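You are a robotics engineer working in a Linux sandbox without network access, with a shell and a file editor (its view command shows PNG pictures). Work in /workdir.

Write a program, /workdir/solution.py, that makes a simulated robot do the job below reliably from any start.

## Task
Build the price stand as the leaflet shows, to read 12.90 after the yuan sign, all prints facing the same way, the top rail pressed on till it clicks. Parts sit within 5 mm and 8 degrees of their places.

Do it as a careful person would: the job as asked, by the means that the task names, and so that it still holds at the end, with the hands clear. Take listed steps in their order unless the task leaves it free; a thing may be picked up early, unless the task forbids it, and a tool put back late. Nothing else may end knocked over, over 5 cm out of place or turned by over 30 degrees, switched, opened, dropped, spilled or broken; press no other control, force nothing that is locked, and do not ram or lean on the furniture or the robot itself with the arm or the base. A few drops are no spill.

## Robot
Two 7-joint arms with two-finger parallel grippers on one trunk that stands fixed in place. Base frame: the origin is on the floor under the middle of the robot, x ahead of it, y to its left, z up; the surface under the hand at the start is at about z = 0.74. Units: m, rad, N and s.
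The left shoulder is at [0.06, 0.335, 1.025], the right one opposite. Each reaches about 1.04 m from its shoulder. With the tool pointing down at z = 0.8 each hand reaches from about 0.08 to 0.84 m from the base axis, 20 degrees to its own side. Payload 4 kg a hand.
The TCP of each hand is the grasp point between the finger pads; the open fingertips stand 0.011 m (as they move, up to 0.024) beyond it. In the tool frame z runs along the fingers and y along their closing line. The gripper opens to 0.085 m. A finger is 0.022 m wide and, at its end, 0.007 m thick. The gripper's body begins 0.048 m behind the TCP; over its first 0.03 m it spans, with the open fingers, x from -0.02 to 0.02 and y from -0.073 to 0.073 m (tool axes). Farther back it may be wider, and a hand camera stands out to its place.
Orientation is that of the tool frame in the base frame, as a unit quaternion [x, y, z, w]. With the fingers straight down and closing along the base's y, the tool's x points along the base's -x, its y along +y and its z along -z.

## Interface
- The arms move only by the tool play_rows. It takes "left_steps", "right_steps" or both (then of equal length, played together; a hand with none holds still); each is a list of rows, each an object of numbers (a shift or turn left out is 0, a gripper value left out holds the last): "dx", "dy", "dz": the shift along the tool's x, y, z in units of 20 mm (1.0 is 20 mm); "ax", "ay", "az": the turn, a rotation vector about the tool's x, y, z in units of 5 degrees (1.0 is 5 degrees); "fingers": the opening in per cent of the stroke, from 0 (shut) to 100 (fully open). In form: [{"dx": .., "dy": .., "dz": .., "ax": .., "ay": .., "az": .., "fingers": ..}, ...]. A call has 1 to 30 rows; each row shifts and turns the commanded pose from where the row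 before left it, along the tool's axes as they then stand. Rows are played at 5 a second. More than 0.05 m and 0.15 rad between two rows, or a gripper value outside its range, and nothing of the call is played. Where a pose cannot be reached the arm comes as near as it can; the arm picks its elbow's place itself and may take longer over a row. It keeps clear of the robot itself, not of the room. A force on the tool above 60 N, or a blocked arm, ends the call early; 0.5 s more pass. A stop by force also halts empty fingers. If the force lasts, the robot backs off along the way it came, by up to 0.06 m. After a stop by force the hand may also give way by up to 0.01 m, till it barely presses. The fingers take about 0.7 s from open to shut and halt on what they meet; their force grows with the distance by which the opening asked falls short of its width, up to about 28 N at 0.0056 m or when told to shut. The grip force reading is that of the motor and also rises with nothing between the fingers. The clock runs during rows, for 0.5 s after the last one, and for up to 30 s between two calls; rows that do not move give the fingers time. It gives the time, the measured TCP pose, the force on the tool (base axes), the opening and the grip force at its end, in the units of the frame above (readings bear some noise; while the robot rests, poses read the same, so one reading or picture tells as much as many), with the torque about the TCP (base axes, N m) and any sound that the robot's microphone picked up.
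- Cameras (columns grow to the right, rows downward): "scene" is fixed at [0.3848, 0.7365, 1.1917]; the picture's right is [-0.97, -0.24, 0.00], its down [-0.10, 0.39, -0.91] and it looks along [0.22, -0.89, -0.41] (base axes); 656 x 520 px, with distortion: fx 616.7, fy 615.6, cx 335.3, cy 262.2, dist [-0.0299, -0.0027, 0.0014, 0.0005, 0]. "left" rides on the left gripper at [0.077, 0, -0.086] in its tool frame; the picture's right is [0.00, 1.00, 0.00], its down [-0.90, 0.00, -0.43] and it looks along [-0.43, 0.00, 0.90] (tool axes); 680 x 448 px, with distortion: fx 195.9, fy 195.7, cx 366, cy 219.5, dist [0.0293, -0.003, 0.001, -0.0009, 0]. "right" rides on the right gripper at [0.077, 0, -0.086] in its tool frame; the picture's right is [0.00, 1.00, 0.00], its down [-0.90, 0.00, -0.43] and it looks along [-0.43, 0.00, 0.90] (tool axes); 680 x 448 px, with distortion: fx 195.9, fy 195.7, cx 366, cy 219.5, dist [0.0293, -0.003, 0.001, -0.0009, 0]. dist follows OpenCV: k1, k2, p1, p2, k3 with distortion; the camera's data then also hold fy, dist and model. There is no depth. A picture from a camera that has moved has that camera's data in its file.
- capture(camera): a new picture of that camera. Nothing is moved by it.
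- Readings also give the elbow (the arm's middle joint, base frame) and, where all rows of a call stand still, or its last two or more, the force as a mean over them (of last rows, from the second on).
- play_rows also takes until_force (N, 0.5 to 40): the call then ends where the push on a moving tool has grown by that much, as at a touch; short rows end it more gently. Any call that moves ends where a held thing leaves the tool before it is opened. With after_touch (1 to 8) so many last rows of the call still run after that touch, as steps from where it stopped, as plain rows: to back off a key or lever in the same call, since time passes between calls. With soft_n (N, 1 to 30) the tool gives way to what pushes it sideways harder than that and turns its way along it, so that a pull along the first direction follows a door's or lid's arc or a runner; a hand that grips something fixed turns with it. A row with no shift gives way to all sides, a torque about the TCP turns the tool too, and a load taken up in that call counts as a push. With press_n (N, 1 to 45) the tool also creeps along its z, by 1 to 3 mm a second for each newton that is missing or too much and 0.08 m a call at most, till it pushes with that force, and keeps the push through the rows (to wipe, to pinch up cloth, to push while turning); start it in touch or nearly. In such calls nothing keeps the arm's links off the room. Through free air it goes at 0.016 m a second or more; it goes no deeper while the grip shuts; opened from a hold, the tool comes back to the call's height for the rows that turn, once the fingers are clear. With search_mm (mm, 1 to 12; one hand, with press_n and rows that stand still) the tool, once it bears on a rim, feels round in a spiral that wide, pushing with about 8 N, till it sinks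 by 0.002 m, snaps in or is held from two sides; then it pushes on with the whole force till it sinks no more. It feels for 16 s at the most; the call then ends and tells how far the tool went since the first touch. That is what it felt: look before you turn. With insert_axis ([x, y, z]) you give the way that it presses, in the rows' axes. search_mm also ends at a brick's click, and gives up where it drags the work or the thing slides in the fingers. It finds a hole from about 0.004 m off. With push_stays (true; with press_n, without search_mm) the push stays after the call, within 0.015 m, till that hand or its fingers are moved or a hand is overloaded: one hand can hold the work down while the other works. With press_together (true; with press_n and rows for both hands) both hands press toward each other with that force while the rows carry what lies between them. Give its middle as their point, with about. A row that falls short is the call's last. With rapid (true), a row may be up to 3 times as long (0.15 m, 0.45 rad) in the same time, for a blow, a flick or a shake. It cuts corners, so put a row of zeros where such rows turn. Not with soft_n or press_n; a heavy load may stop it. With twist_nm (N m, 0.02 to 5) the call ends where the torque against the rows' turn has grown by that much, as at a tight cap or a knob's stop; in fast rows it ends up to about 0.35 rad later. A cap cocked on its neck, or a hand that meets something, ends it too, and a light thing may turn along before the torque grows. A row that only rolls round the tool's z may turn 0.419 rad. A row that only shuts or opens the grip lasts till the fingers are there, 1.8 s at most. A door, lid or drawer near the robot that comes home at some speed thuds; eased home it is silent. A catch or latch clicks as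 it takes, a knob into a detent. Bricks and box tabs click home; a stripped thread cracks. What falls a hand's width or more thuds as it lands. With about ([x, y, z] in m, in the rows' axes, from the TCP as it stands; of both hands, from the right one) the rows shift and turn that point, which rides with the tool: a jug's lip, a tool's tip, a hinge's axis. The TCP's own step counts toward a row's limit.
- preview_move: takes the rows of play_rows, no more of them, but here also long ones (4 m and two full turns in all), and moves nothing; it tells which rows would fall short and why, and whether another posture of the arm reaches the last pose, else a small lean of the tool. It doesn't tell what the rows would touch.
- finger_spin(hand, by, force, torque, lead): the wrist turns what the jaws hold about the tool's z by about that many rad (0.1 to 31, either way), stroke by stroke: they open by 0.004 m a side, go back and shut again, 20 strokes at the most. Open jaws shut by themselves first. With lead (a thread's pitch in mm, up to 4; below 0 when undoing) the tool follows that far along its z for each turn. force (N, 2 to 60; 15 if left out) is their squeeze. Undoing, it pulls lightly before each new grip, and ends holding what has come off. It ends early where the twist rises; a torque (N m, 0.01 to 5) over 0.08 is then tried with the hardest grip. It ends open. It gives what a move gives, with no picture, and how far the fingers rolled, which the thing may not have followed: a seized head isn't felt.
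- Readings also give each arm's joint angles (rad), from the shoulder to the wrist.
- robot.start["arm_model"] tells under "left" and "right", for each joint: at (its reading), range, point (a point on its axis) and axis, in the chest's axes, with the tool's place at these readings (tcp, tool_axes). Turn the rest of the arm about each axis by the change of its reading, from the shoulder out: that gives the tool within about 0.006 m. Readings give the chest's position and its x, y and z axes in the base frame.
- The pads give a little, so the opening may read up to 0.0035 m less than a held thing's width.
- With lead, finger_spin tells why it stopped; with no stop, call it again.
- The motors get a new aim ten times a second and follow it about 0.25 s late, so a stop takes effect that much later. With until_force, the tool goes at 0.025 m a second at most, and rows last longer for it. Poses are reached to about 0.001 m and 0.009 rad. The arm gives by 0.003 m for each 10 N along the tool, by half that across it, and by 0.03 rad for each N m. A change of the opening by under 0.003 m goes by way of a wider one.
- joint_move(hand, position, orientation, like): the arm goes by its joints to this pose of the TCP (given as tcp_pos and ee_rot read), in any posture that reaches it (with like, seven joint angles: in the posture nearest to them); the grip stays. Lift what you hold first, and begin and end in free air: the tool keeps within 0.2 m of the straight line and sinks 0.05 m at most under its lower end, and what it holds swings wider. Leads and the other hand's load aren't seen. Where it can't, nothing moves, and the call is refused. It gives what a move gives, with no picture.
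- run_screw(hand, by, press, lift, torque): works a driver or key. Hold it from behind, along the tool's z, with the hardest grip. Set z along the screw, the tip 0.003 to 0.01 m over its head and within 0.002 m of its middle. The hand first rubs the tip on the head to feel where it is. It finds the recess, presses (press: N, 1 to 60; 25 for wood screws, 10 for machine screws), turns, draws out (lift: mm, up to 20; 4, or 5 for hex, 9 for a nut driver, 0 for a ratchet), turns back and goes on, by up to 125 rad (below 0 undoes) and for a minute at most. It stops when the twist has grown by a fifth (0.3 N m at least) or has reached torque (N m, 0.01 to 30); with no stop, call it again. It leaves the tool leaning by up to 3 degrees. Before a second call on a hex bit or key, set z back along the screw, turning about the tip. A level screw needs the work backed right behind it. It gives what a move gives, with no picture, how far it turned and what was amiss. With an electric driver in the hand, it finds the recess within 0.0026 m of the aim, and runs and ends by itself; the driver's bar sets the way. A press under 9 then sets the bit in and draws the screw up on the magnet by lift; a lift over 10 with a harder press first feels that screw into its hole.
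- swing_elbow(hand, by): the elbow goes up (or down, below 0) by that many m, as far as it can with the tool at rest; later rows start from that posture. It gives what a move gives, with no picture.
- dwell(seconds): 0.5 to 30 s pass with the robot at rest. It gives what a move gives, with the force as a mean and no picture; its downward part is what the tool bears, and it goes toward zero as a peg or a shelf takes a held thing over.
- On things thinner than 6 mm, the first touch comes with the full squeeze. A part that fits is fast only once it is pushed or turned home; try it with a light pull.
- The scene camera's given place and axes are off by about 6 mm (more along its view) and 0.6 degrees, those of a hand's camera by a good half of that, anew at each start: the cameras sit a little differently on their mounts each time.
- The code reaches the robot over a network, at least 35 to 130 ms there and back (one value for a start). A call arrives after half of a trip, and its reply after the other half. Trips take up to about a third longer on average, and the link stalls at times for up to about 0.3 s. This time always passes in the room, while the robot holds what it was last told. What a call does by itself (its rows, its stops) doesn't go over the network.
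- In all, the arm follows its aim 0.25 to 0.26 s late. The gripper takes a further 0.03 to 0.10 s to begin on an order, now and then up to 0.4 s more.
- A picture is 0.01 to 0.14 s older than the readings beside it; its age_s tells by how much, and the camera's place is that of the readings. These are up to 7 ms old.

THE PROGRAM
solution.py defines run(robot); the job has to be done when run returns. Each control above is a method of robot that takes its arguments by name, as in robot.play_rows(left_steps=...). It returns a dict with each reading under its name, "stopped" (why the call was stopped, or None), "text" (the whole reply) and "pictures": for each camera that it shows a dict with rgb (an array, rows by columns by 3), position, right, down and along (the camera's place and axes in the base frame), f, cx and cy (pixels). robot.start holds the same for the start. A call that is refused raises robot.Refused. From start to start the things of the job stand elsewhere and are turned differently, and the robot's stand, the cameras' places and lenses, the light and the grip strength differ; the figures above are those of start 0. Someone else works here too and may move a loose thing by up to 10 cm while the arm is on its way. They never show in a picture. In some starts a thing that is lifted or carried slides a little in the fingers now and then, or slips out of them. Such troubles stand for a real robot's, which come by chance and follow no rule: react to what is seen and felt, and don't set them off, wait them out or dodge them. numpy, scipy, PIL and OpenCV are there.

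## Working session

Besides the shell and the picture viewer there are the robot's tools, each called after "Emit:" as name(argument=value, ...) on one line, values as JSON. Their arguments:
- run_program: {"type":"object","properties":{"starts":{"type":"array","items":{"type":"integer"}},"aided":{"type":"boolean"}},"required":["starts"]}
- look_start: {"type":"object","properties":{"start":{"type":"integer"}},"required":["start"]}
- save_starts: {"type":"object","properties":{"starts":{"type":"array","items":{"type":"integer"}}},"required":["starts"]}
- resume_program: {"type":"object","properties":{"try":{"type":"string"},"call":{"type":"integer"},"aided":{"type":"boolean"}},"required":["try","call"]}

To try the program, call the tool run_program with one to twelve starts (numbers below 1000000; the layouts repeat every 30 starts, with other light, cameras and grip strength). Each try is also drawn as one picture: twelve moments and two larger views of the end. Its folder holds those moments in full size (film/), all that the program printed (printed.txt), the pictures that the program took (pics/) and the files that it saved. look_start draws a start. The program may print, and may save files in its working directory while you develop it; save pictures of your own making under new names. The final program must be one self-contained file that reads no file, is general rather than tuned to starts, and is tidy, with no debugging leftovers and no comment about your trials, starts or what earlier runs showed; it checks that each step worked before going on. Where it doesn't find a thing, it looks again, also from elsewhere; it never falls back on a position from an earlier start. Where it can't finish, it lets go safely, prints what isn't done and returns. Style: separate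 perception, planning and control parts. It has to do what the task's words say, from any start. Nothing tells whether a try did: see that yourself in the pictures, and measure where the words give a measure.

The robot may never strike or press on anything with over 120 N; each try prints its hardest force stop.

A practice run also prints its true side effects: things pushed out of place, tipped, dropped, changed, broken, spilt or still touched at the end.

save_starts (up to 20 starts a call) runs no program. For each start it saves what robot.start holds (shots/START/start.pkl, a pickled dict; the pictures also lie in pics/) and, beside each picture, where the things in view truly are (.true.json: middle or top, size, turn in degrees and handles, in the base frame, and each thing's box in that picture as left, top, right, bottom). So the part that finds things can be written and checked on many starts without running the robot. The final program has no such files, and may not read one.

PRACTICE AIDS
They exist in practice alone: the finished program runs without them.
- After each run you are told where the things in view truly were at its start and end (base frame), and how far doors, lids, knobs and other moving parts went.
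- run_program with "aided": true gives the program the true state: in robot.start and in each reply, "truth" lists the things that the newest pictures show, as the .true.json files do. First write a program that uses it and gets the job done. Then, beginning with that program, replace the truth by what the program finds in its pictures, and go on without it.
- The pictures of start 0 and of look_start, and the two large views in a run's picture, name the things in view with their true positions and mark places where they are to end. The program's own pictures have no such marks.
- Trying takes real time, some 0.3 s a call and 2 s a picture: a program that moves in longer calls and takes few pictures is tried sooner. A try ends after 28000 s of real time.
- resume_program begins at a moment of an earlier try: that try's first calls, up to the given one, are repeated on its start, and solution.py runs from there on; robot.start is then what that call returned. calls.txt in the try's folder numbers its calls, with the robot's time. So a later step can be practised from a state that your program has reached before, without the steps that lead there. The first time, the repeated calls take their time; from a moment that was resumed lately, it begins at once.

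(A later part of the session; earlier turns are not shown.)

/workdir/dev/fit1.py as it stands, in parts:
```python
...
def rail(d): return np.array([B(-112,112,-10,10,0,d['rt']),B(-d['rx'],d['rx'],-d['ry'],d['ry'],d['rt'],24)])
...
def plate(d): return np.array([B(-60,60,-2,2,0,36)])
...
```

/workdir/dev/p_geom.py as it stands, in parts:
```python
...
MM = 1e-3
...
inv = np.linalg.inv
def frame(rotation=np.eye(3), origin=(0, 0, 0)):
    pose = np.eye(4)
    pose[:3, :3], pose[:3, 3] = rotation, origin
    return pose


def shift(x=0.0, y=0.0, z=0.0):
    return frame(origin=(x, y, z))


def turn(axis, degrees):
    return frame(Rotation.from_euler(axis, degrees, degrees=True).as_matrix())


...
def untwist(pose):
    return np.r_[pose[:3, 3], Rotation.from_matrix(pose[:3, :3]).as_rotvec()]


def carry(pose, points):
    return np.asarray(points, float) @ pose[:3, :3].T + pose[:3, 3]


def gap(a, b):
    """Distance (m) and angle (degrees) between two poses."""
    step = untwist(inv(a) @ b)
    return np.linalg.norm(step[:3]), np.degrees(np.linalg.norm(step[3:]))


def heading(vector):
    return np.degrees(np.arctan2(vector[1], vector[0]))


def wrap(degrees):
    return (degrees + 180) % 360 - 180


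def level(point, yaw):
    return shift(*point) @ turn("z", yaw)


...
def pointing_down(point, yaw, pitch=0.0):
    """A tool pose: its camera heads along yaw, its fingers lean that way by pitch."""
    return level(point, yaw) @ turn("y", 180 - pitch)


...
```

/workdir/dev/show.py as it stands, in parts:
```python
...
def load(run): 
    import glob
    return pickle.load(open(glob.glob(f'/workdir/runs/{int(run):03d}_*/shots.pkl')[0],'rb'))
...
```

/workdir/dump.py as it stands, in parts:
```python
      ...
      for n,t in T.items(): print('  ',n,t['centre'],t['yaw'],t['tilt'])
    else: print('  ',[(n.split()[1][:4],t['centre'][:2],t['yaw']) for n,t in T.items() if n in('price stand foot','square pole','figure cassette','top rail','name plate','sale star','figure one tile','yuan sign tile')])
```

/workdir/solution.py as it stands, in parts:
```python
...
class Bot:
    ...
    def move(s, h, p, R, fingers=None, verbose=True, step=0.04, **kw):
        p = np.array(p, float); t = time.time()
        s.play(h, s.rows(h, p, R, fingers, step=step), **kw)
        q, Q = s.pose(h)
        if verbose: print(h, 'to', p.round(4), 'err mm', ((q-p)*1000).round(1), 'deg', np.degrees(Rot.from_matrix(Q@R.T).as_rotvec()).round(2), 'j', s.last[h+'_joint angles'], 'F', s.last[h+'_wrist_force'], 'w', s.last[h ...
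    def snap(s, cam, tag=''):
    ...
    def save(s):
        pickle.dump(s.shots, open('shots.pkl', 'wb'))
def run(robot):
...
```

View /workdir/v/a.png

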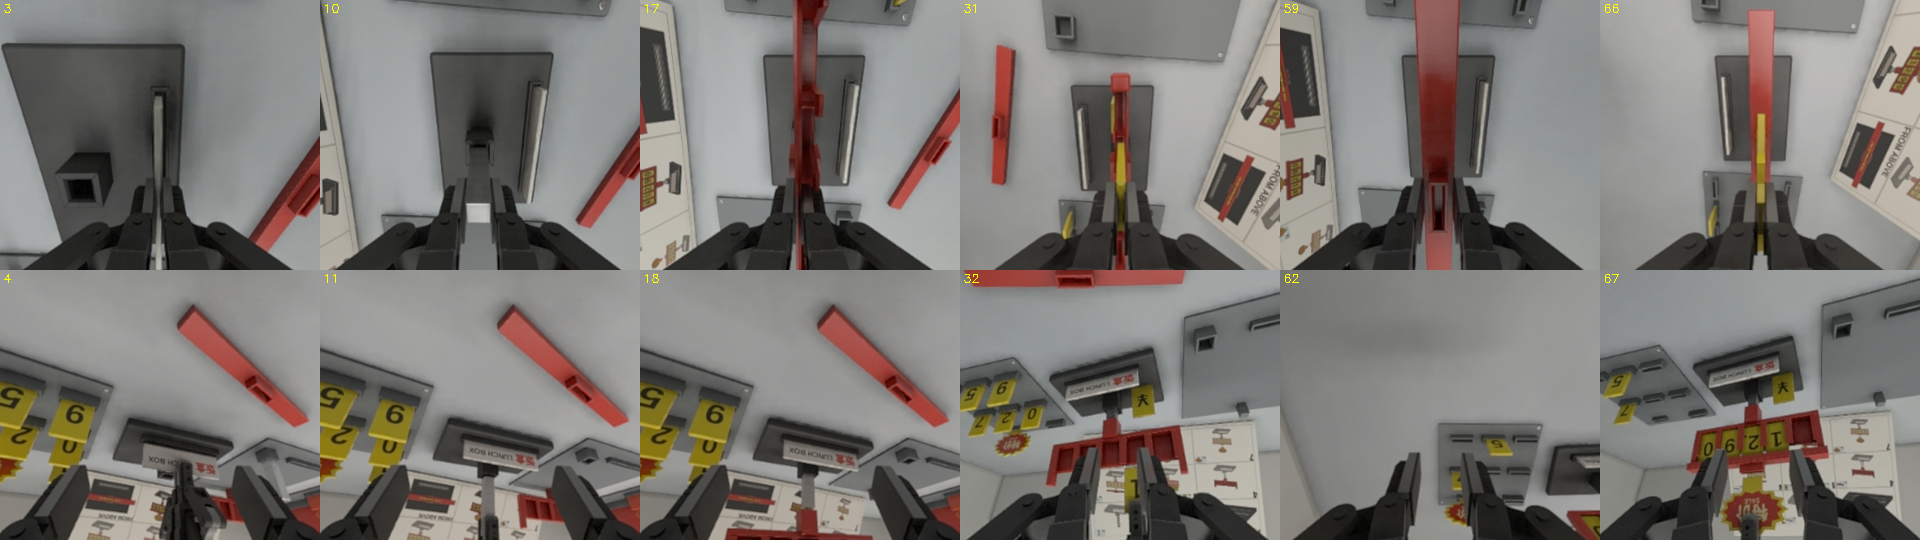

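```bash
cd /workdir
cat > dev/p_head.py <<'E'
"""Builds the price stand: foot, name plate, pole, cassette, five tiles, top rail, star."""

import itertools
from dataclasses import dataclass, field

import cv2
import numpy as np
from scipy.spatial.transform import Rotation

E
cat > dev/c0.py <<'E'
import pickle, re
SIDE = {"left": 1, "right": -1}
MOUNT = shift(0.077, 0, -0.086) @ turn("y", -25.47) @ turn("z", 90)
LOG = open('log.txt', 'w')
def log(*a): print(*a, file=LOG, flush=True)
np.set_printoptions(suppress=True, linewidth=200)
class Lost(Exception): pass
def split(pose, side):
    z = pose[:3, 2]; ax = np.cross([0, 0, -1.], z); s = np.linalg.norm(ax)
    swing = ax / max(s, 1e-9) * np.arctan2(s, -z[2])
    flat = Rotation.from_rotvec(-swing).as_matrix() @ pose[:3, :3]
    mid = 135 * SIDE[side]
    return np.r_[pose[:3, 3], swing, mid + wrap(heading(-flat[:, 0]) - mid)]
def join(v):
    return frame(Rotation.from_rotvec(v[3:6]).as_matrix(), v[:3]) @ pointing_down((0, 0, 0), v[6])
class Link:
    def __init__(s, robot): s.robot = robot; s.state = robot.start; s.shots = []
    def snap(s, cam, tag):
        r = s.robot.capture(camera=cam); d = dict(r['pictures'][cam]); d.update(cam=cam, tag=tag, truth=r.get('truth'), read={k: v for k, v in s.state.items() if k not in ('pictures', 'truth', 'text', 'arm_model')})
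        s.shots.append(d); return {t['name']: t for t in r['truth']}
class Arm:
    def __init__(s, link, side): s.link = link; s.side = side; s.aim = s.pose
    def read(s, k): return s.link.state[s.side + '_' + k]
    @property
    def pose(s): return frame(Rotation.from_quat(s.read('ee_rot')).as_matrix(), s.read('tcp_pos'))
    def play(s, rows, **kw):
        r = s.link.state = s.link.robot.play_rows(**{s.side + '_steps': rows}, **kw)
        extra = [l[:150] for l in r['text'].split('\n') if not l.startswith(('left', 'right', 'chest', 'clock')) and 'changed by as much' not in l]
        if extra: log('     !', r['clock'], s.side, s.read('tcp_pos'), s.read('gripper_width'), extra)
        if kw or r['stopped']: s.aim = s.pose
        if r['stopped'] and not kw: raise Lost(r['stopped'])
        return r
    def move(s, *goals, step=0.04, fingers=None, **kw):
        rows = []; at = s.aim
        for g in goals:
            a, b = split(at, s.side), split(g, s.side); d = b - a
            n = int(np.ceil(max(np.linalg.norm(d[:3]) / step, (np.linalg.norm(d[3:6]) + abs(np.radians(d[6]))) / 0.14, 1)))
            for i in range(1, n + 1):
                nx = join(a + d * i / n); v = untwist(inv(at) @ nx); at = nx
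                rows.append(dict(zip(('dx', 'dy', 'dz', 'ax', 'ay', 'az'), map(float, np.r_[v[:3] / .02, np.degrees(v[3:]) / 5]))))
        if fingers is not None: rows[0]['fingers'] = fingers
        s.aim = at
        for i in range(0, len(rows), 30):
            if s.play(rows[i:i + 30], **kw)['stopped']: break
        d, a = gap(s.pose, at)
        if (d > .003 or a > 1.5) and not kw: log('   SHORT', s.side, at[:3, 3].round(3), round(d, 4), round(a, 1), s.read('joint angles')); s.aim = s.pose
    def settle(s, goal):
        s.move(goal)
        for _ in range(4):
            e = s.pose[:3, 3] - goal[:3, 3]
            if np.hypot(*e[:2]) < .0006 and gap(s.pose, goal)[1] < .35: break
            s.aim = s.pose; s.move(shift(z=.002) @ goal, goal)
def watch(side, target, dist, elev):
    c = np.array(target) + dist * np.array([0, SIDE[side] * np.cos(np.radians(elev)), np.sin(np.radians(elev))])
    return pointing_down(c, 90 * SIDE[side], elev - 100) @ shift(-0.077, 0, 0.086)
E
cat > dev/e4.py <<'E'
def run(robot):
    K = Link(robot); L = Arm(K, 'left'); R = Arm(K, 'right')
    try: job(K, L, R)
    finally: K.snap('scene', 'end'); pickle.dump(K.shots, open('shots.pkl', 'wb'))
def job(K, L, R):
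    T = {t['name']: t for t in K.state['truth']}
    def P(t): return level([t['centre'][0], t['centre'][1], t['centre'][2] - t['size'][2] / 2], t['yaw'])
    def up(a, z): p = a.aim.copy(); p[2, 3] = z; return p
    def at(p, z): p = p.copy(); p[2, 3] = z; return p
    def inhand(a, name, TT):
        if name not in TT: return 'unseen'
        t = TT[name]; return (carry(inv(a.pose), t['centre']) * 1000).round(1), t['tilt'], round(wrap(t['yaw'] - heading(-a.pose[:3, 0]))), a.read('gripper_width')
    def pick(a, name, g, op, flip=None, safe=.95):
        for _ in range(2):
            G = P(T[name]) @ g
            a.move(up(a, max(safe, a.aim[2, 3])), at(G, safe), shift(z=.05) @ G, fingers=op)
            TT = K.snap(a.side, 'pre ' + name); t = TT.get(name, T[name]); moved = gap(P(t), P(T[name]))
            if moved[0] > .003: log('  MOVED', name, T[name], t); T[name] = t
            else: break
        a.settle(shift(z=.03) @ G); a.move(G, step=.01); a.play([dict(fingers=0)])
        log(name, K.state['clock'], 'grip', inhand(a, name, K.snap(a.side, 'grip ' + name)))
        a.move(shift(z=.035) @ G, step=.01)
    def put(a, o, name, G, depth, op, safe, F=6):
        a.move(up(a, safe), at(G, safe), shift(z=depth + .004) @ G); a.settle(shift(z=depth + .004) @ G)
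        K.snap(a.side, 'hover ' + name); TT = K.snap(o.side, 'obs ' + name)
        log('    ', K.state['clock'], 'hover', inhand(a, name, TT), 'foot', TT.get('price stand foot', {}).get('centre'))
        a.move(shift(z=depth - .004) @ G, step=.002, until_force=4); z1 = a.pose[2, 3] - G[2, 3] - depth
        if z1 > -.003: a.play([{}] * 5, press_n=F, search_mm=4)
        a.play([{}] * int(8 + depth * 300), press_n=F, soft_n=2)
        log('     first %.1f short %.1f' % (z1 * 1000, (a.pose[2, 3] - G[2, 3]) * 1000), a.read('wrist_force'))
        a.aim = a.pose; a.play([dict(fingers=op)]); a.move(shift(z=.04) @ a.aim, step=.02); K.snap(o.side, 'after ' + name); a.move(up(a, safe))
    def hold(z, y=0, yaw=180): return pointing_down((0, y * MM, z * MM), yaw)
    R.move(pointing_down((.42, -.35, 1.0), -30))
    site = level((.44, 0, .74), 180)
    f = 'price stand foot'; g = min((hold(45, 12, y) for y in (0, 180)), key=lambda g: abs(split(P(T[f]) @ g, 'left')[6] - 130) + (0 if True else 0))
    pick(L, f, g, 70); log('   weight', K.robot.dwell(seconds=1)['left_wrist_force'])
    mid = L.aim.copy(); mid[:2, 3] = (site @ g)[:2, 3]
    L.move(mid, shift(z=.035) @ site @ g, step=.02); log('    ', K.state['clock'], 'hover', inhand(L, f, K.snap('left', 'hover foot')))
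    L.move(shift(z=-.004) @ site @ g, step=.004, until_force=5); L.play([dict(fingers=70)]); L.move(up(L, .87))
    t = K.snap('left', 'after foot')[f]; S = P(t); S[2, 3] = .74; log('  site', t)
    def W(o, z, d, e): o.move(up(o, 1.0), at(watch(o.side, carry(S, (0, 0, z)), d, e), 1.0), watch(o.side, carry(S, (0, 0, z)), d, e), fingers=100); log('   watch', o.side, o.read('joint angles'), o.read('elbow'))
    def attempt(a, o, name, g, op, place, depth, safe, F=6):
        try: pick(a, name, g, op); put(a, o, name, S @ shift(*np.array(place) * MM) @ g, depth * MM, op, safe, F)
        except Lost as e:
            K.state = K.robot.dwell(seconds=1); a.aim = a.pose; TT = K.snap(a.side, 'lost ' + name); TT.update(K.snap('scene', 'lost')); log('  LOST', name, TT.get(name)); a.move(up(a, 1.0), fingers=50)
    W(R, .05, .2, 50)
    attempt(L, R, 'name plate', hold(44), 30, (0, -42, 18), 8, .93)
    attempt(L, R, 'square pole', hold(83), 45, (0, 12, 18), 34, .95, 10)
    W(R, .12, .19, 35)
    attempt(L, R, 'figure cassette', hold(77, 5), 30, (0, 12, 74.5), 28.5, .97, 10)
    R.move(up(R, 1.0), pointing_down((.5, -.25, 1.0), -90)); W(L, .155, .18, 35)
    for k, n in enumerate(['yuan sign tile', 'figure one tile', 'figure two tile', 'figure nine tile', 'figure nought tile']):
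        attempt(R, L, n, hold(71, 0, 0), 30, ((k - 2) * 40, 12, 111), 42, 1.01, 5)
    L.move(up(L, 1.0), pointing_down((.5, .25, 1.0), 90)); W(R, .16, .19, 35)
    g = min((hold(26, 0, y) for y in (0, 180)), key=lambda g: abs(split(P(T['top rail']) @ g, 'left')[6] - 110))
    attempt(L, R, 'top rail', g, 50, (0, 12, 166), 7.5, 1.0, 15)
    R.move(up(R, 1.0), pointing_down((.5, -.25, 1.0), -90)); W(L, .19, .18, 35)
    attempt(R, L, 'sale star', hold(78, 0, 0), 30, (0, 12, 178), 12, 1.05, 5)
E
cat dev/p_head.py dev/p_geom.py dev/c0.py dev/e4.py > solution.py
```

```text
(no output)
```

Emit:
run_program(starts=[1,5,7,16], aided=true)

```text
start 1: the program crashed; ended at 17 s after 12 calls; force stops 0; side effects: sign foot is still touched; picture: runs/008_start1/film.png
truly, at the start (base frame, m): price stand foot middle [0.625, 0.008, 0.766], turned -11.0 degrees; square pole middle [0.555, 0.17, 0.788], turned -90.0 degrees; figure cassette middle [0.74, 0.26, 0.796], turned -90.0 degrees; yuan sign tile middle [0.55, -0.26, 0.777], turned -90.0 degrees; figure one tile middle [0.7, -0.14, 0.777], turned -90.0 degrees; figure two tile middle [0.625, -0.2, 0.777], turned -90.0 degrees; figure nine tile middle [0.55, -0.14, 0.777], turned -90.0 degrees; figure nought tile middle [0.625, -0.14, 0.777], turned -90.0 degrees; sale star middle [0.701, -0.245, 0.784], turned -90.0 degrees; name plate middle [0.555, 0.29, 0.764], turned -90.0 degrees; top rail middle [0.633, 0.303, 0.758], turned -73.0 degrees; figure five tile middle [0.55, -0.2, 0.777], turned -90.0 degrees; figure seven tile middle [0.625, -0.26, 0.777], turned -90.0 degrees; cup price ticket middle [0.645, 0.46, 0.767], turned -180.0 degrees; shelf divider middle [0.665, 0.505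, 0.791], turned 0.0 degrees; shelf divider middle [0.665, 0.55, 0.791], turned 0.0 degrees
truly, at the end (base frame, m): price stand foot middle [0.616, 0.013, 0.766], turned -10.0 degrees; square pole middle [0.555, 0.17, 0.788], turned -90.0 degrees; figure cassette middle [0.74, 0.26, 0.796], turned -90.0 degrees; yuan sign tile middle [0.55, -0.26, 0.777], turned -90.0 degrees; figure one tile middle [0.7, -0.14, 0.777], turned -90.0 degrees; figure two tile middle [0.625, -0.2, 0.777], turned -90.0 degrees; figure nine tile middle [0.55, -0.14, 0.777], turned -90.0 degrees; figure nought tile middle [0.625, -0.14, 0.777], turned -90.0 degrees; sale star middle [0.701, -0.245, 0.784], turned -90.0 degrees; name plate middle [0.555, 0.29, 0.764], turned -90.0 degrees; top rail middle [0.633, 0.303, 0.758], turned -73.0 degrees; figure five tile middle [0.55, -0.2, 0.777], turned -90.0 degrees; figure seven tile middle [0.625, -0.26, 0.777], turned -90.0 degrees; price stand leaflet middle [0.913, 0.109, 0.873], turned -92.0 degrees; cup price ticket middle [0.645, 0.46, 0.767], turned -180.0 degrees
Traceback (most recent call last):
  File "solution.py", line 137, in run
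    try: job(K, L, R)
         ~~~^^^^^^^^^
  File "solution.py", line 170, in job
    pick(L, f, g, 70); log('   weight', K.robot.dwell(seconds=1)['left_wrist_force'])
    ~~~~^^^^^^^^^^^^^
  File "solution.py", line 156, in pick
    a.move(shift(z=.035) @ G, step=.01)
    ~~~~~~^^^^^^^^^^^^^^^^^^^^^^^^^^^^^
  File "solution.py", line 123, in move
    if s.play(rows[i:i + 30], **kw)['stopped']: break
       ~~~~~~^^^^^^^^^^^^^^^^^^^^^^
  File "solution.py", line 110, in play
    if r['stopped'] and not kw: raise Lost(r['stopped'])
                                ^^^^^^^^^^^^^^^^^^^^^^^^
<run_path>.Lost: stopped in row 4 (left hand): the arm was blocked; the commanded pose is now the measured one

start 5: the program crashed; ended at 16 s after 13 calls; force stops 0; side effects: sign foot is still touched; picture: runs/008_start5/film.png
truly, at the start (base frame, m): price stand foot middle [0.576, -0.038, 0.766], turned 97.0 degrees; square pole middle [0.555, 0.12, 0.788], turned -90.0 degrees; figure cassette middle [0.74, 0.21, 0.796], turned -90.0 degrees; yuan sign tile middle [0.55, -0.31, 0.777], turned -90.0 degrees; figure one tile middle [0.7, -0.19, 0.777], turned -90.0 degrees; figure two tile middle [0.625, -0.25, 0.777], turned -90.0 degrees; figure nine tile middle [0.55, -0.19, 0.777], turned -90.0 degrees; figure nought tile middle [0.625, -0.19, 0.777], turned -90.0 degrees; sale star middle [0.701, -0.295, 0.784], turned -90.0 degrees; name plate middle [0.555, 0.24, 0.764], turned -90.0 degrees; top rail middle [0.637, 0.209, 0.758], turned -94.0 degrees; figure five tile middle [0.55, -0.25, 0.777], turned -90.0 degrees; cup price ticket middle [0.645, 0.41, 0.767], turned -180.0 degrees; figure seven tile middle [0.625, -0.31, 0.777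], turned -90.0 degrees; shelf divider middle [0.665, 0.455, 0.791], turned 0.0 degrees; shelf divider middle [0.665, 0.5, 0.791], turned 0.0 degrees
truly, at the end (base frame, m): price stand foot middle [0.567, -0.031, 0.766], turned 97.0 degrees; square pole middle [0.555, 0.12, 0.788], turned -90.0 degrees; figure cassette middle [0.74, 0.21, 0.796], turned -90.0 degrees; yuan sign tile middle [0.55, -0.31, 0.777], turned -90.0 degrees; figure one tile middle [0.7, -0.19, 0.777], turned -90.0 degrees; figure two tile middle [0.625, -0.25, 0.777], turned -90.0 degrees; figure nine tile middle [0.55, -0.19, 0.777], turned -90.0 degrees; figure nought tile middle [0.625, -0.19, 0.777], turned -90.0 degrees; sale star middle [0.701, -0.295, 0.784], turned -90.0 degrees; name plate middle [0.555, 0.24, 0.764], turned -90.0 degrees; top rail middle [0.637, 0.209, 0.758], turned -94.0 degrees; figure five tile middle [0.55, -0.25, 0.777], turned -90.0 degrees; figure seven tile middle [0.625, -0.31, 0.777], turned -90.0 degrees; price stand leaflet middle [0.917, -0.089, 0.873], turned -92.0 degrees
Traceback (most recent call last):
  File "solution.py", line 137, in run
    try: job(K, L, R)
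         ~~~^^^^^^^^^
  File "solution.py", line 170, in job
    pick(L, f, g, 70); log('   weight', K.robot.dwell(seconds=1)['left_wrist_force'])
    ~~~~^^^^^^^^^^^^^
  File "solution.py", line 156, in pick
    a.move(shift(z=.035) @ G, step=.01)
    ~~~~~~^^^^^^^^^^^^^^^^^^^^^^^^^^^^^
  File "solution.py", line 123, in move
    if s.play(rows[i:i + 30], **kw)['stopped']: break
       ~~~~~~^^^^^^^^^^^^^^^^^^^^^^
  File "solution.py", line 110, in play
    if r['stopped'] and not kw: raise Lost(r['stopped'])
                                ^^^^^^^^^^^^^^^^^^^^^^^^
<run_path>.Lost: stopped in row 4 (left hand): the arm was blocked; the commanded pose is now the measured one

start 7: the program crashed; ended at 14 s after 10 calls; force stops 0; side effects: sign foot is still touched; picture: runs/008_start7/film.png
truly, at the start (base frame, m): price stand foot middle [0.621, -0.014, 0.766], turned 155.0 degrees; square pole middle [0.605, 0.17, 0.788], turned -90.0 degrees; figure cassette middle [0.79, 0.26, 0.796], turned -90.0 degrees; yuan sign tile middle [0.6, -0.26, 0.777], turned -90.0 degrees; figure one tile middle [0.75, -0.14, 0.777], turned -90.0 degrees; figure two tile middle [0.675, -0.2, 0.777], turned -90.0 degrees; figure nine tile middle [0.6, -0.14, 0.777], turned -90.0 degrees; figure nought tile middle [0.675, -0.14, 0.777], turned -90.0 degrees; sale star middle [0.751, -0.245, 0.784], turned -90.0 degrees; name plate middle [0.605, 0.29, 0.764], turned -90.0 degrees; top rail middle [0.664, 0.29, 0.758], turned -86.0 degrees; figure five tile middle [0.6, -0.2, 0.777], turned -90.0 degrees; cup price ticket middle [0.695, 0.46, 0.767], turned -180.0 degrees; figure seven tile middle [0.675, -0.26, 0.777], turned -90.0 degrees; shelf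 divider middle [0.715, 0.505, 0.791], turned 0.0 degrees; shelf divider middle [0.715, 0.55, 0.791], turned 0.0 degrees
truly, at the end (base frame, m): price stand foot middle [0.612, -0.01, 0.766], turned 155.0 degrees; square pole middle [0.605, 0.17, 0.788], turned -90.0 degrees; figure cassette middle [0.79, 0.26, 0.796], turned -90.0 degrees; yuan sign tile middle [0.6, -0.26, 0.777], turned -90.0 degrees; figure one tile middle [0.75, -0.14, 0.777], turned -90.0 degrees; figure two tile middle [0.675, -0.2, 0.777], turned -90.0 degrees; figure nine tile middle [0.6, -0.14, 0.777], turned -90.0 degrees; figure nought tile middle [0.675, -0.14, 0.777], turned -90.0 degrees; sale star middle [0.751, -0.245, 0.784], turned -90.0 degrees; name plate middle [0.605, 0.29, 0.764], turned -90.0 degrees; top rail middle [0.664, 0.29, 0.758], turned -86.0 degrees; figure five tile middle [0.6, -0.2, 0.777], turned -90.0 degrees; figure seven tile middle [0.675, -0.26, 0.777], turned -90.0 degrees; price stand leaflet middle [0.975, 0.064, 0.873], turned -89.0 degrees
Traceback (most recent call last):
  File "solution.py", line 137, in run
    try: job(K, L, R)
         ~~~^^^^^^^^^
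  File "solution.py", line 170, in job
    pick(L, f, g, 70); log('   weight', K.robot.dwell(seconds=1)['left_wrist_force'])
    ~~~~^^^^^^^^^^^^^
  File "solution.py", line 156, in pick
    a.move(shift(z=.035) @ G, step=.01)
    ~~~~~~^^^^^^^^^^^^^^^^^^^^^^^^^^^^^
  File "solution.py", line 123, in move
    if s.play(rows[i:i + 30], **kw)['stopped']: break
       ~~~~~~^^^^^^^^^^^^^^^^^^^^^^
  File "solution.py", line 110, in play
    if r['stopped'] and not kw: raise Lost(r['stopped'])
                                ^^^^^^^^^^^^^^^^^^^^^^^^
<run_path>.Lost: stopped in row 4 (left hand): the arm was blocked; the commanded pose is now the measured one

start 16: the program crashed; ended at 18 s after 13 calls; force stops 0; side effects: sign foot is still touched; picture: runs/008_start16/film.png
truly, at the start (base frame, m): price stand foot middle [0.588, 0.022, 0.766], turned -4.0 degrees; square pole middle [0.555, 0.17, 0.788], turned -90.0 degrees; figure cassette middle [0.74, 0.26, 0.796], turned -90.0 degrees; yuan sign tile middle [0.55, -0.26, 0.777], turned -90.0 degrees; figure one tile middle [0.7, -0.14, 0.777], turned -90.0 degrees; figure two tile middle [0.625, -0.2, 0.777], turned -90.0 degrees; figure nine tile middle [0.55, -0.14, 0.777], turned -90.0 degrees; figure nought tile middle [0.625, -0.14, 0.777], turned -90.0 degrees; sale star middle [0.701, -0.245, 0.784], turned -90.0 degrees; name plate middle [0.555, 0.29, 0.764], turned -90.0 degrees; top rail middle [0.645, 0.26, 0.758], turned -90.0 degrees; figure five tile middle [0.55, -0.2, 0.777], turned -90.0 degrees; figure seven tile middle [0.625, -0.26, 0.777], turned -90.0 degrees; cup price ticket middle [0.645, 0.46, 0.767], turned -180.0 degrees; shelf divider middle [0.665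, 0.505, 0.791], turned 0.0 degrees; shelf divider middle [0.665, 0.55, 0.791], turned 0.0 degrees
truly, at the end (base frame, m): price stand foot middle [0.578, 0.029, 0.766], turned -4.0 degrees; square pole middle [0.555, 0.17, 0.788], turned -90.0 degrees; figure cassette middle [0.74, 0.26, 0.796], turned -90.0 degrees; yuan sign tile middle [0.55, -0.26, 0.777], turned -90.0 degrees; figure one tile middle [0.7, -0.14, 0.777], turned -90.0 degrees; figure two tile middle [0.625, -0.2, 0.777], turned -90.0 degrees; figure nine tile middle [0.55, -0.14, 0.777], turned -90.0 degrees; figure nought tile middle [0.625, -0.14, 0.777], turned -90.0 degrees; sale star middle [0.701, -0.245, 0.784], turned -90.0 degrees; name plate middle [0.555, 0.29, 0.764], turned -90.0 degrees; top rail middle [0.645, 0.26, 0.758], turned -90.0 degrees; figure five tile middle [0.55, -0.2, 0.777], turned -90.0 degrees; figure seven tile middle [0.625, -0.26, 0.777], turned -90.0 degrees; price stand leaflet middle [0.91, 0.069, 0.873], turned -93.0 degrees; cup price ticket middle [0.645, 0.46, 0.767], turned -180.0 degrees
Traceback (most recent call last):
  File "solution.py", line 137, in run
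    try: job(K, L, R)
         ~~~^^^^^^^^^
  File "solution.py", line 170, in job
    pick(L, f, g, 70); log('   weight', K.robot.dwell(seconds=1)['left_wrist_force'])
    ~~~~^^^^^^^^^^^^^
  File "solution.py", line 156, in pick
    a.move(shift(z=.035) @ G, step=.01)
    ~~~~~~^^^^^^^^^^^^^^^^^^^^^^^^^^^^^
  File "solution.py", line 123, in move
    if s.play(rows[i:i + 30], **kw)['stopped']: break
       ~~~~~~^^^^^^^^^^^^^^^^^^^^^^
  File "solution.py", line 110, in play
    if r['stopped'] and not kw: raise Lost(r['stopped'])
                                ^^^^^^^^^^^^^^^^^^^^^^^^
<run_path>.Lost: stopped in row 4 (left hand): the arm was blocked; the commanded pose is now the measured one
```

```bash
cd /workdir; ls runs; for d in runs/008* ; do echo $d; cut -c1-220 $d/log.txt; done; grep -h -E '!|LOST|MOVED|SHORT' runs/009*/log.txt runs/01*/log.txt | cut -c1-330
```

```text
003_start10
004_start4
005_start4
006_start4
007_start4
008_start1
008_start16
008_start5
008_start7
runs/008_start1
   SHORT right [ 0.42 -0.35  1.  ] 0.0034 0.2 [-0.71, 0.257, -0.808, 1.796, 0.195, 1.171, 2.463]
   SHORT left [0.627 0.02  0.835] 0.0039 0.1 [0.459, 1.005, -0.11, 0.925, 0.101, 1.215, -0.363]
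   SHORT left [0.627 0.02  0.815] 0.0035 0.2 [0.454, 1.009, -0.11, 0.969, 0.101, 1.166, -0.361]
price stand foot 14.5 grip (array([-0.1, 12. , 19.1]), 0, -180, 0.0284)
     ! 16.5 left [0.6187, 0.0248, 0.786] 0.0284 ['stops so far: 1', 'stopped in row 4 (left hand): the arm was blocked; the commanded pose is now the measured one']
runs/008_start16
   SHORT left [0.589 0.034 0.835] 0.0033 0.3 [0.627, 0.899, 0.246, 1.152, -0.215, 1.117, -0.302]
price stand foot 15.8 grip (array([-0.1, 11.9, 19.6]), 0, -180, 0.0284)
     ! 17.9 left [0.5801, 0.0404, 0.7866] 0.0284 ['stops so far: 1', 'stopped in row 4 (left hand): the arm was blocked; the commanded pose is now the measured one']
runs/008_start5
price stand foot 14.1 grip (array([  0.4, -12.1,  18.6]), 0, 0, 0.0283)
     ! 16.1 left [0.5551, -0.0332, 0.7855] 0.0283 ['stops so far: 1', 'stopped in row 4 (left hand): the arm was blocked; the commanded pose is now the measured one']
runs/008_start7
price stand foot 12.2 grip (array([ -1.8, -11.8,  17.6]), 0, 0, 0.0286)
     ! 14.1 left [0.6089, -0.0217, 0.785] 0.0286 ['stops so far: 1', 'stopped in row 4 (left hand): the arm was blocked; the commanded pose is now the measured one']grep: runs/009*/log.txt: No such file or directory
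grep: runs/01*/log.txt: No such file or directory
```

```bash
cd /workdir; python3 - <<'E'
import pickle
for s in (1,5,7,16):
    S=pickle.load(open(f'runs/008_start{s}/shots.pkl','rb'))
    for x in S[-2:]:
        r=x['read']; print(s,x['tag'],r['left_tcp_pos'],r['left_ee_rot'],r['left_wrist_force'],r['left_wrist_torque'],r['left_finger_force'],[t for t in x['truth'] if 'foot' in t['name']][0]['foot_top_z'])
E
```

```text
1 grip price stand foot [0.6274, 0.0198, 0.7851] [0.995, -0.096, 0.001, 0.001] [-0.4, -0.1, -0.4] [-0.11, -0.26, 0.0] 35.8 [0.74, 0.792]
1 end [0.6187, 0.0248, 0.786] [0.996, -0.092, -0.018, -0.005] [-1.0, -0.1, -3.5] [0.05, 0.31, 0.03] 35.8 [0.74, 0.792]
5 grip price stand foot [0.564, -0.039, 0.7847] [0.75, -0.661, 0.0, 0.003] [1.3, -0.9, -0.3] [0.18, -0.06, 0.14] 37.0 [0.74, 0.792]
5 end [0.5551, -0.0332, 0.7855] [0.75, -0.661, -0.014, 0.0] [-5.9, 2.8, -6.4] [0.07, -0.62, -0.02] 36.7 [0.74, 0.793]
7 grip price stand foot [0.6176, -0.0255, 0.7836] [0.976, -0.217, 0.0, -0.002] [0.6, 1.2, 0.4] [-0.08, 0.04, -0.13] 25.6 [0.74, 0.792]
7 end [0.6089, -0.0217, 0.785] [0.976, -0.219, -0.018, -0.005] [0.2, 0.6, -0.2] [-0.06, -0.08, -0.02] 25.6 [0.74, 0.792]
16 grip price stand foot [0.5891, 0.0339, 0.7856] [0.999, -0.037, -0.002, 0.0] [0.2, -0.5, -0.8] [0.03, -0.12, 0.07] 34.7 [0.74, 0.792]
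16 end [0.5801, 0.0404, 0.7866] [0.999, -0.039, -0.018, -0.006] [-2.1, 1.3, -8.9] [-0.06, -0.14, -0.1] 34.6 [0.74, 0.792]
```

```bash
cd /workdir; cat > dev/e5.py <<'E'
def run(robot):
    K = Link(robot); L = Arm(K, 'left'); R = Arm(K, 'right')
    T = {t['name']: t for t in K.state['truth']}; f='price stand foot'
    def P(t): return level([t['centre'][0], t['centre'][1], t['centre'][2] - t['size'][2] / 2], t['yaw'])
    G = P(T[f]) @ pointing_down((0,.012,.045),180)
    R.move(pointing_down((.42, -.35, 1.0), -30))
    L.move(shift(z=.15)@G, shift(z=.05)@G, fingers=70); log('e',(L.pose-shift(z=.05)@G)[:3,3]*1000); L.play([{}]*3); log('e',(L.pose-shift(z=.05)@G)[:3,3]*1000)
    L.settle(shift(z=.03)@G); L.move(G, step=.01); L.play([dict(fingers=0)])
    def rep(tag):
        L.play([{}]*4); log(tag, (untwist(inv(G)@L.pose)*[1000,1000,1000,57.3,57.3,57.3]).round(1), L.read('mean force'), L.read('wrist_torque'))
    rep('grip')
    try:
      for z in (2,4,6,8,10,12):
        L.move(shift(z=z*MM)@G); rep(f'up{z}')
        if abs(L.read('mean force')[2])>28: break
    except Lost: pass
    log([t for t in K.snap('left','x').values() if 'foot' in t['name']])
    L.move(G); rep('back')
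    try:
      for x in (2,4,6,10,15,20):
        L.aim=shift(x=-(x-{2:2,4:2,6:2,10:4}.get(x,5))*MM)@G; L.move(shift(x=-x*MM)@G); rep(f'x{x}')
        if np.linalg.norm(L.read('mean force'))>28: break
    except Lost: pass
    log([t for t in K.snap('left','x').values() if 'foot' in t['name']])
    L.play([dict(fingers=70)]); L.move(shift(z=.1)@L.pose)
E
cat dev/p_head.py dev/p_geom.py dev/c0.py dev/e5.py | sed 's/if (d > .003 or a > 1.5) and not kw:/if 0:/' > solution.py
```

```text
(no output)
```

Emit:
run_program(starts=[16], aided=true)

```text
start 16: the program ran to its end; ended at 50 s after 41 calls; force stops 0; side effects: none; picture: runs/009_start16/film.png
truly, at the start (base frame, m): price stand foot middle [0.588, 0.022, 0.766], turned -4.0 degrees; square pole middle [0.555, 0.17, 0.788], turned -90.0 degrees; figure cassette middle [0.74, 0.26, 0.796], turned -90.0 degrees; yuan sign tile middle [0.55, -0.26, 0.777], turned -90.0 degrees; figure one tile middle [0.7, -0.14, 0.777], turned -90.0 degrees; figure two tile middle [0.625, -0.2, 0.777], turned -90.0 degrees; figure nine tile middle [0.55, -0.14, 0.777], turned -90.0 degrees; figure nought tile middle [0.625, -0.14, 0.777], turned -90.0 degrees; sale star middle [0.701, -0.245, 0.784], turned -90.0 degrees; name plate middle [0.555, 0.29, 0.764], turned -90.0 degrees; top rail middle [0.645, 0.26, 0.758], turned -90.0 degrees; figure five tile middle [0.55, -0.2, 0.777], turned -90.0 degrees; figure seven tile middle [0.625, -0.26, 0.777], turned -90.0 degrees; cup price ticket middle [0.645, 0.46, 0.767], turned -180.0 degrees; shelf divider middle [0.665, 0.505, 0.791], turned 0.0 degrees; shelf divider middle [0.665, 0.55, 0.791], turned 0.0 degrees
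truly, at the end (base frame, m): price stand foot middle [0.577, 0.025, 0.766], turned -3.0 degrees; square pole middle [0.555, 0.17, 0.788], turned -90.0 degrees; figure cassette middle [0.74, 0.26, 0.796], turned -90.0 degrees; yuan sign tile middle [0.55, -0.26, 0.777], turned -90.0 degrees; figure one tile middle [0.7, -0.14, 0.777], turned -90.0 degrees; figure two tile middle [0.625, -0.2, 0.777], turned -90.0 degrees; figure nine tile middle [0.55, -0.14, 0.777], turned -90.0 degrees; figure nought tile middle [0.625, -0.14, 0.777], turned -90.0 degrees; sale star middle [0.701, -0.245, 0.784], turned -90.0 degrees; name plate middle [0.555, 0.29, 0.764], turned -90.0 degrees; top rail middle [0.645, 0.26, 0.758], turned -90.0 degrees; figure five tile middle [0.55, -0.2, 0.777], turned -90.0 degrees; figure seven tile middle [0.625, -0.26, 0.777], turned -90.0 degrees; price stand leaflet middle [0.91, 0.069, 0.873], turned -93.0 degrees; cup price ticket middle [0.645, 0.46, 0.767], turned -180.0 degrees
```

```bash
cd /workdir; cut -c1-200 runs/009*/log.txt
```

```text
e [ 1.96292232 -2.5707686   0.5       ]
e [ 1.76292232 -2.5707686   0.6       ]
grip [ 0.5  0.1  0.5 -0.2  0.1  0. ] [0.28, -2.7, 0.17] [-0.01, 0.09, -0.18]
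up2 [ 0.5  0.1  0.4 -0.1  0.1  0. ] [1.76, -2.92, -2.82] [0.1, 0.28, -0.13]
up4 [ 0.5  0.1  0.3 -0.1  0.1  0. ] [3.09, -3.23, -6.03] [-0.03, 0.01, -0.13]
up6 [0.4 0.1 0.2 0.  0.  0. ] [3.91, -3.3, -10.31] [-0.11, -0.19, -0.18]
up8 [ 0.1 -0.1  0.1  0.1 -0.  -0.2] [3.91, -3.22, -11.37] [-0.06, -0.06, -0.09]
up10 [-1.1 -1.3 -0.3  0.1 -0.3 -0.4] [3.65, -3.23, -13.72] [-0.25, -0.1, 0.08]
up12 [-3.1 -2.8 -0.6  0.3 -0.5 -0.6] [2.19, -2.53, -16.02] [-0.22, -0.18, 0.11]
[{'name': 'price stand foot', 'centre': [0.585, 0.025, 0.766], 'size': [0.18, 0.12, 0.052], 'yaw': -3.0, 'tilt': 0, 'foot_top_z': [0.74, 0.792]}]
back [-3.1 -2.8 -0.6  0.3 -0.5 -0.6] [-5.03, 2.91, 0.71] [0.07, 0.01, 0.23]
x2 [-3.1 -2.8 -0.6  0.2 -0.4 -0.6] [-3.77, 3.34, 0.58] [0.01, 0.38, 0.09]
x4 [-3.2 -2.9 -0.6  0.1 -0.  -0.6] [0.65, 2.96, -0.72] [0.18, 0.15, 0.31]
x6 [-3.4 -3.1 -0.6  0.1  0.3 -0.6] [3.06, 2.69, 0.24] [0.01, -0.03, 0.23]
x10 [-3.5 -3.1 -0.6  0.1  0.6 -0.6] [9.68, 2.05, 0.11] [-0.01, 0.07, 0.03]
x15 [-7.2 -2.8 -0.5 -0.1  1.1 -0.8] [11.92, -0.08, -0.15] [-0.02, -0.19, 0.22]
x20 [-12.3  -2.5  -0.9   0.    1.1  -0.9] [11.68, 0.93, 0.0] [-0.03, -0.23, 0.27]
[{'name': 'price stand foot', 'centre': [0.577, 0.025, 0.766], 'size': [0.18, 0.12, 0.052], 'yaw': -3.0, 'tilt': 0, 'foot_top_z': [0.74, 0.792]}]
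```

```bash
cd /workdir; python3 - <<'E'
s=open('dev/e4.py').read()
s=s.replace("        a.move(shift(z=.035) @ G, step=.01)\n","        a.move(shift(z=.035 if 'foot' not in name else .006) @ G, step=.01)\n")
s=s.replace("site = level((.44, 0, .74), 180)","site = level((.45, T['square pole']['centre'][1]-.152, .74), 180)")
a=s.index("    pick(L, f, g, 70)"); b=s.index("    t = K.snap('left', 'after foot')")
s=s[:a]+"""    pick(L, f, g, 70); log('   lift', K.robot.dwell(seconds=1)['left_wrist_force'])
    mid = L.aim.copy(); mid[:2, 3] = (site @ g)[:2, 3]
    L.move(mid, step=.015); log('   slid', L.read('wrist_force'), (L.pose-mid)[:3,3]); L.move(shift(z=.006) @ site @ g, step=.015); log('    ', K.state['clock'], 'hover', inhand(L, f, K.snap('left', 'hover foot')), L.read('wrist_force'), L.read('wrist_torque'), gap(L.pose, site@g))
    L.move(site @ g); L.play([dict(fingers=70)]); L.move(up(L, .87))
"""+s[b:]
open('dev/e4.py','w').write(s)
s=open('dev/c0.py').read()
s=s.replace("(d > .003 or a > 1.5)","(d > .012 or a > 4)")
open('dev/c0.py','w').write(s)
E
cat dev/p_head.py dev/p_geom.py dev/c0.py dev/e4.py > solution.py
```

```text
(no output)
```

Emit:
run_program(starts=[1,7], aided=true)

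```text
start 1: the program crashed; ended at 22 s after 15 calls; force stops 0; side effects: sign foot is still touched; picture: runs/010_start1/film.png
truly, at the start (base frame, m): price stand foot middle [0.625, 0.008, 0.766], turned -11.0 degrees; square pole middle [0.555, 0.17, 0.788], turned -90.0 degrees; figure cassette middle [0.74, 0.26, 0.796], turned -90.0 degrees; yuan sign tile middle [0.55, -0.26, 0.777], turned -90.0 degrees; figure one tile middle [0.7, -0.14, 0.777], turned -90.0 degrees; figure two tile middle [0.625, -0.2, 0.777], turned -90.0 degrees; figure nine tile middle [0.55, -0.14, 0.777], turned -90.0 degrees; figure nought tile middle [0.625, -0.14, 0.777], turned -90.0 degrees; sale star middle [0.701, -0.245, 0.784], turned -90.0 degrees; name plate middle [0.555, 0.29, 0.764], turned -90.0 degrees; top rail middle [0.633, 0.303, 0.758], turned -73.0 degrees; figure five tile middle [0.55, -0.2, 0.777], turned -90.0 degrees; figure seven tile middle [0.625, -0.26, 0.777], turned -90.0 degrees; cup price ticket middle [0.645, 0.46, 0.767], turned -180.0 degrees; shelf divider middle [0.665, 0.505, 0.791], turned 0.0 degrees; shelf divider middle [0.665, 0.55, 0.791], turned 0.0 degrees
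truly, at the end (base frame, m): price stand foot middle [0.468, -0.018, 0.766], turned -5.0 degrees; square pole middle [0.555, 0.17, 0.788], turned -90.0 degrees; figure cassette middle [0.74, 0.26, 0.796], turned -90.0 degrees; yuan sign tile middle [0.55, -0.26, 0.777], turned -90.0 degrees; figure one tile middle [0.7, -0.14, 0.777], turned -90.0 degrees; figure two tile middle [0.625, -0.2, 0.777], turned -90.0 degrees; figure nine tile middle [0.55, -0.14, 0.777], turned -90.0 degrees; figure nought tile middle [0.625, -0.14, 0.777], turned -90.0 degrees; sale star middle [0.701, -0.245, 0.784], turned -90.0 degrees; name plate middle [0.555, 0.29, 0.764], turned -90.0 degrees; top rail middle [0.633, 0.303, 0.758], turned -73.0 degrees; figure five tile middle [0.55, -0.2, 0.777], turned -90.0 degrees; figure seven tile middle [0.625, -0.26, 0.777], turned -90.0 degrees
Traceback (most recent call last):
  File "solution.py", line 137, in run
    try: job(K, L, R)
         ~~~^^^^^^^^^
  File "solution.py", line 172, in job
    L.move(mid, step=.015); log('   slid', L.read('wrist_force'), (L.pose-mid)[:3,3]); L.move(shift(z=.006) @ site @ g, step=.015); log('    ', K.state['clock'], 'hover', inhand(L, f, K.snap('left', 'hover foot')), L.read('wrist_force'), L.read('wrist_torque'), gap(L.pose, site@g))
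                                                                                       ~~~~~~^^^^^^^^^^^^^^^^^^^^^^^^^^^^^^^^^^^^^
  File "solution.py", line 123, in move
    if s.play(rows[i:i + 30], **kw)['stopped']: break
       ~~~~~~^^^^^^^^^^^^^^^^^^^^^^
  File "solution.py", line 110, in play
    if r['stopped'] and not kw: raise Lost(r['stopped'])
                                ^^^^^^^^^^^^^^^^^^^^^^^^
<run_path>.Lost: stopped in row 6 (left hand): the held thing left the tool; the commanded pose is now the measured one

start 7: the program crashed; ended at 21 s after 15 calls; force stops 0; side effects: none; picture: runs/010_start7/film.png
truly, at the start (base frame, m): price stand foot middle [0.621, -0.014, 0.766], turned 155.0 degrees; square pole middle [0.605, 0.17, 0.788], turned -90.0 degrees; figure cassette middle [0.79, 0.26, 0.796], turned -90.0 degrees; yuan sign tile middle [0.6, -0.26, 0.777], turned -90.0 degrees; figure one tile middle [0.75, -0.14, 0.777], turned -90.0 degrees; figure two tile middle [0.675, -0.2, 0.777], turned -90.0 degrees; figure nine tile middle [0.6, -0.14, 0.777], turned -90.0 degrees; figure nought tile middle [0.675, -0.14, 0.777], turned -90.0 degrees; sale star middle [0.751, -0.245, 0.784], turned -90.0 degrees; name plate middle [0.605, 0.29, 0.764], turned -90.0 degrees; top rail middle [0.664, 0.29, 0.758], turned -86.0 degrees; figure five tile middle [0.6, -0.2, 0.777], turned -90.0 degrees; cup price ticket middle [0.695, 0.46, 0.767], turned -180.0 degrees; figure seven tile middle [0.675, -0.26, 0.777], turned -90.0 degrees; shelf divider middle [0.715, 0.505, 0.791], turned 0.0 degrees; shelf divider middle [0.715, 0.55, 0.791], turned 0.0 degrees
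truly, at the end (base frame, m): price stand foot middle [0.541, 0.0, 0.766], turned 154.0 degrees; square pole middle [0.605, 0.17, 0.788], turned -90.0 degrees; figure cassette middle [0.79, 0.26, 0.796], turned -90.0 degrees; yuan sign tile middle [0.6, -0.26, 0.777], turned -90.0 degrees; figure one tile middle [0.75, -0.14, 0.777], turned -90.0 degrees; figure two tile middle [0.675, -0.2, 0.777], turned -90.0 degrees; figure nine tile middle [0.6, -0.14, 0.777], turned -90.0 degrees; figure nought tile middle [0.675, -0.14, 0.777], turned -90.0 degrees; sale star middle [0.751, -0.245, 0.784], turned -90.0 degrees; name plate middle [0.605, 0.29, 0.764], turned -90.0 degrees; top rail middle [0.664, 0.29, 0.758], turned -86.0 degrees; figure five tile middle [0.6, -0.2, 0.777], turned -90.0 degrees; figure seven tile middle [0.675, -0.26, 0.777], turned -90.0 degrees
Traceback (most recent call last):
  File "solution.py", line 137, in run
    try: job(K, L, R)
         ~~~^^^^^^^^^
  File "solution.py", line 172, in job
    L.move(mid, step=.015); log('   slid', L.read('wrist_force'), (L.pose-mid)[:3,3]); L.move(shift(z=.006) @ site @ g, step=.015); log('    ', K.state['clock'], 'hover', inhand(L, f, K.snap('left', 'hover foot')), L.read('wrist_force'), L.read('wrist_torque'), gap(L.pose, site@g))
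    ~~~~~~^^^^^^^^^^^^^^^^
  File "solution.py", line 123, in move
    if s.play(rows[i:i + 30], **kw)['stopped']: break
       ~~~~~~^^^^^^^^^^^^^^^^^^^^^^
  File "solution.py", line 110, in play
    if r['stopped'] and not kw: raise Lost(r['stopped'])
                                ^^^^^^^^^^^^^^^^^^^^^^^^
<run_path>.Lost: stopped in row 11 (left hand): the held thing left the tool; the commanded pose is now the measured one
```

```bash
cd /workdir; for d in runs/010*1 ; do echo $d; cut -c1-200 $d/log.txt; done; grep -h -E '!|LOST|MOVED|SHORT|hover' runs/010*7/log.txt | cut -c1-330
```

```text
runs/010_start1
price stand foot 14.6 grip (array([-0.1, 12.1, 19.6]), 0, 180, 0.0284)
   lift [4.3, -0.7, -7.2]
   slid [9.3, 2.4, -7.9] [ 0.0068  0.002  -0.0023]
     ! 21.8 left [0.4451, 0.0132, 0.7897] 0.0 ['stopped in row 6 (left hand): the held thing left the tool; the commanded pose is now the measured one']
     ! 20.4 left [0.4867, -0.0006, 0.7908] 0.0 ['stopped in row 11 (left hand): the held thing left the tool; the commanded pose is now the measured one']
```

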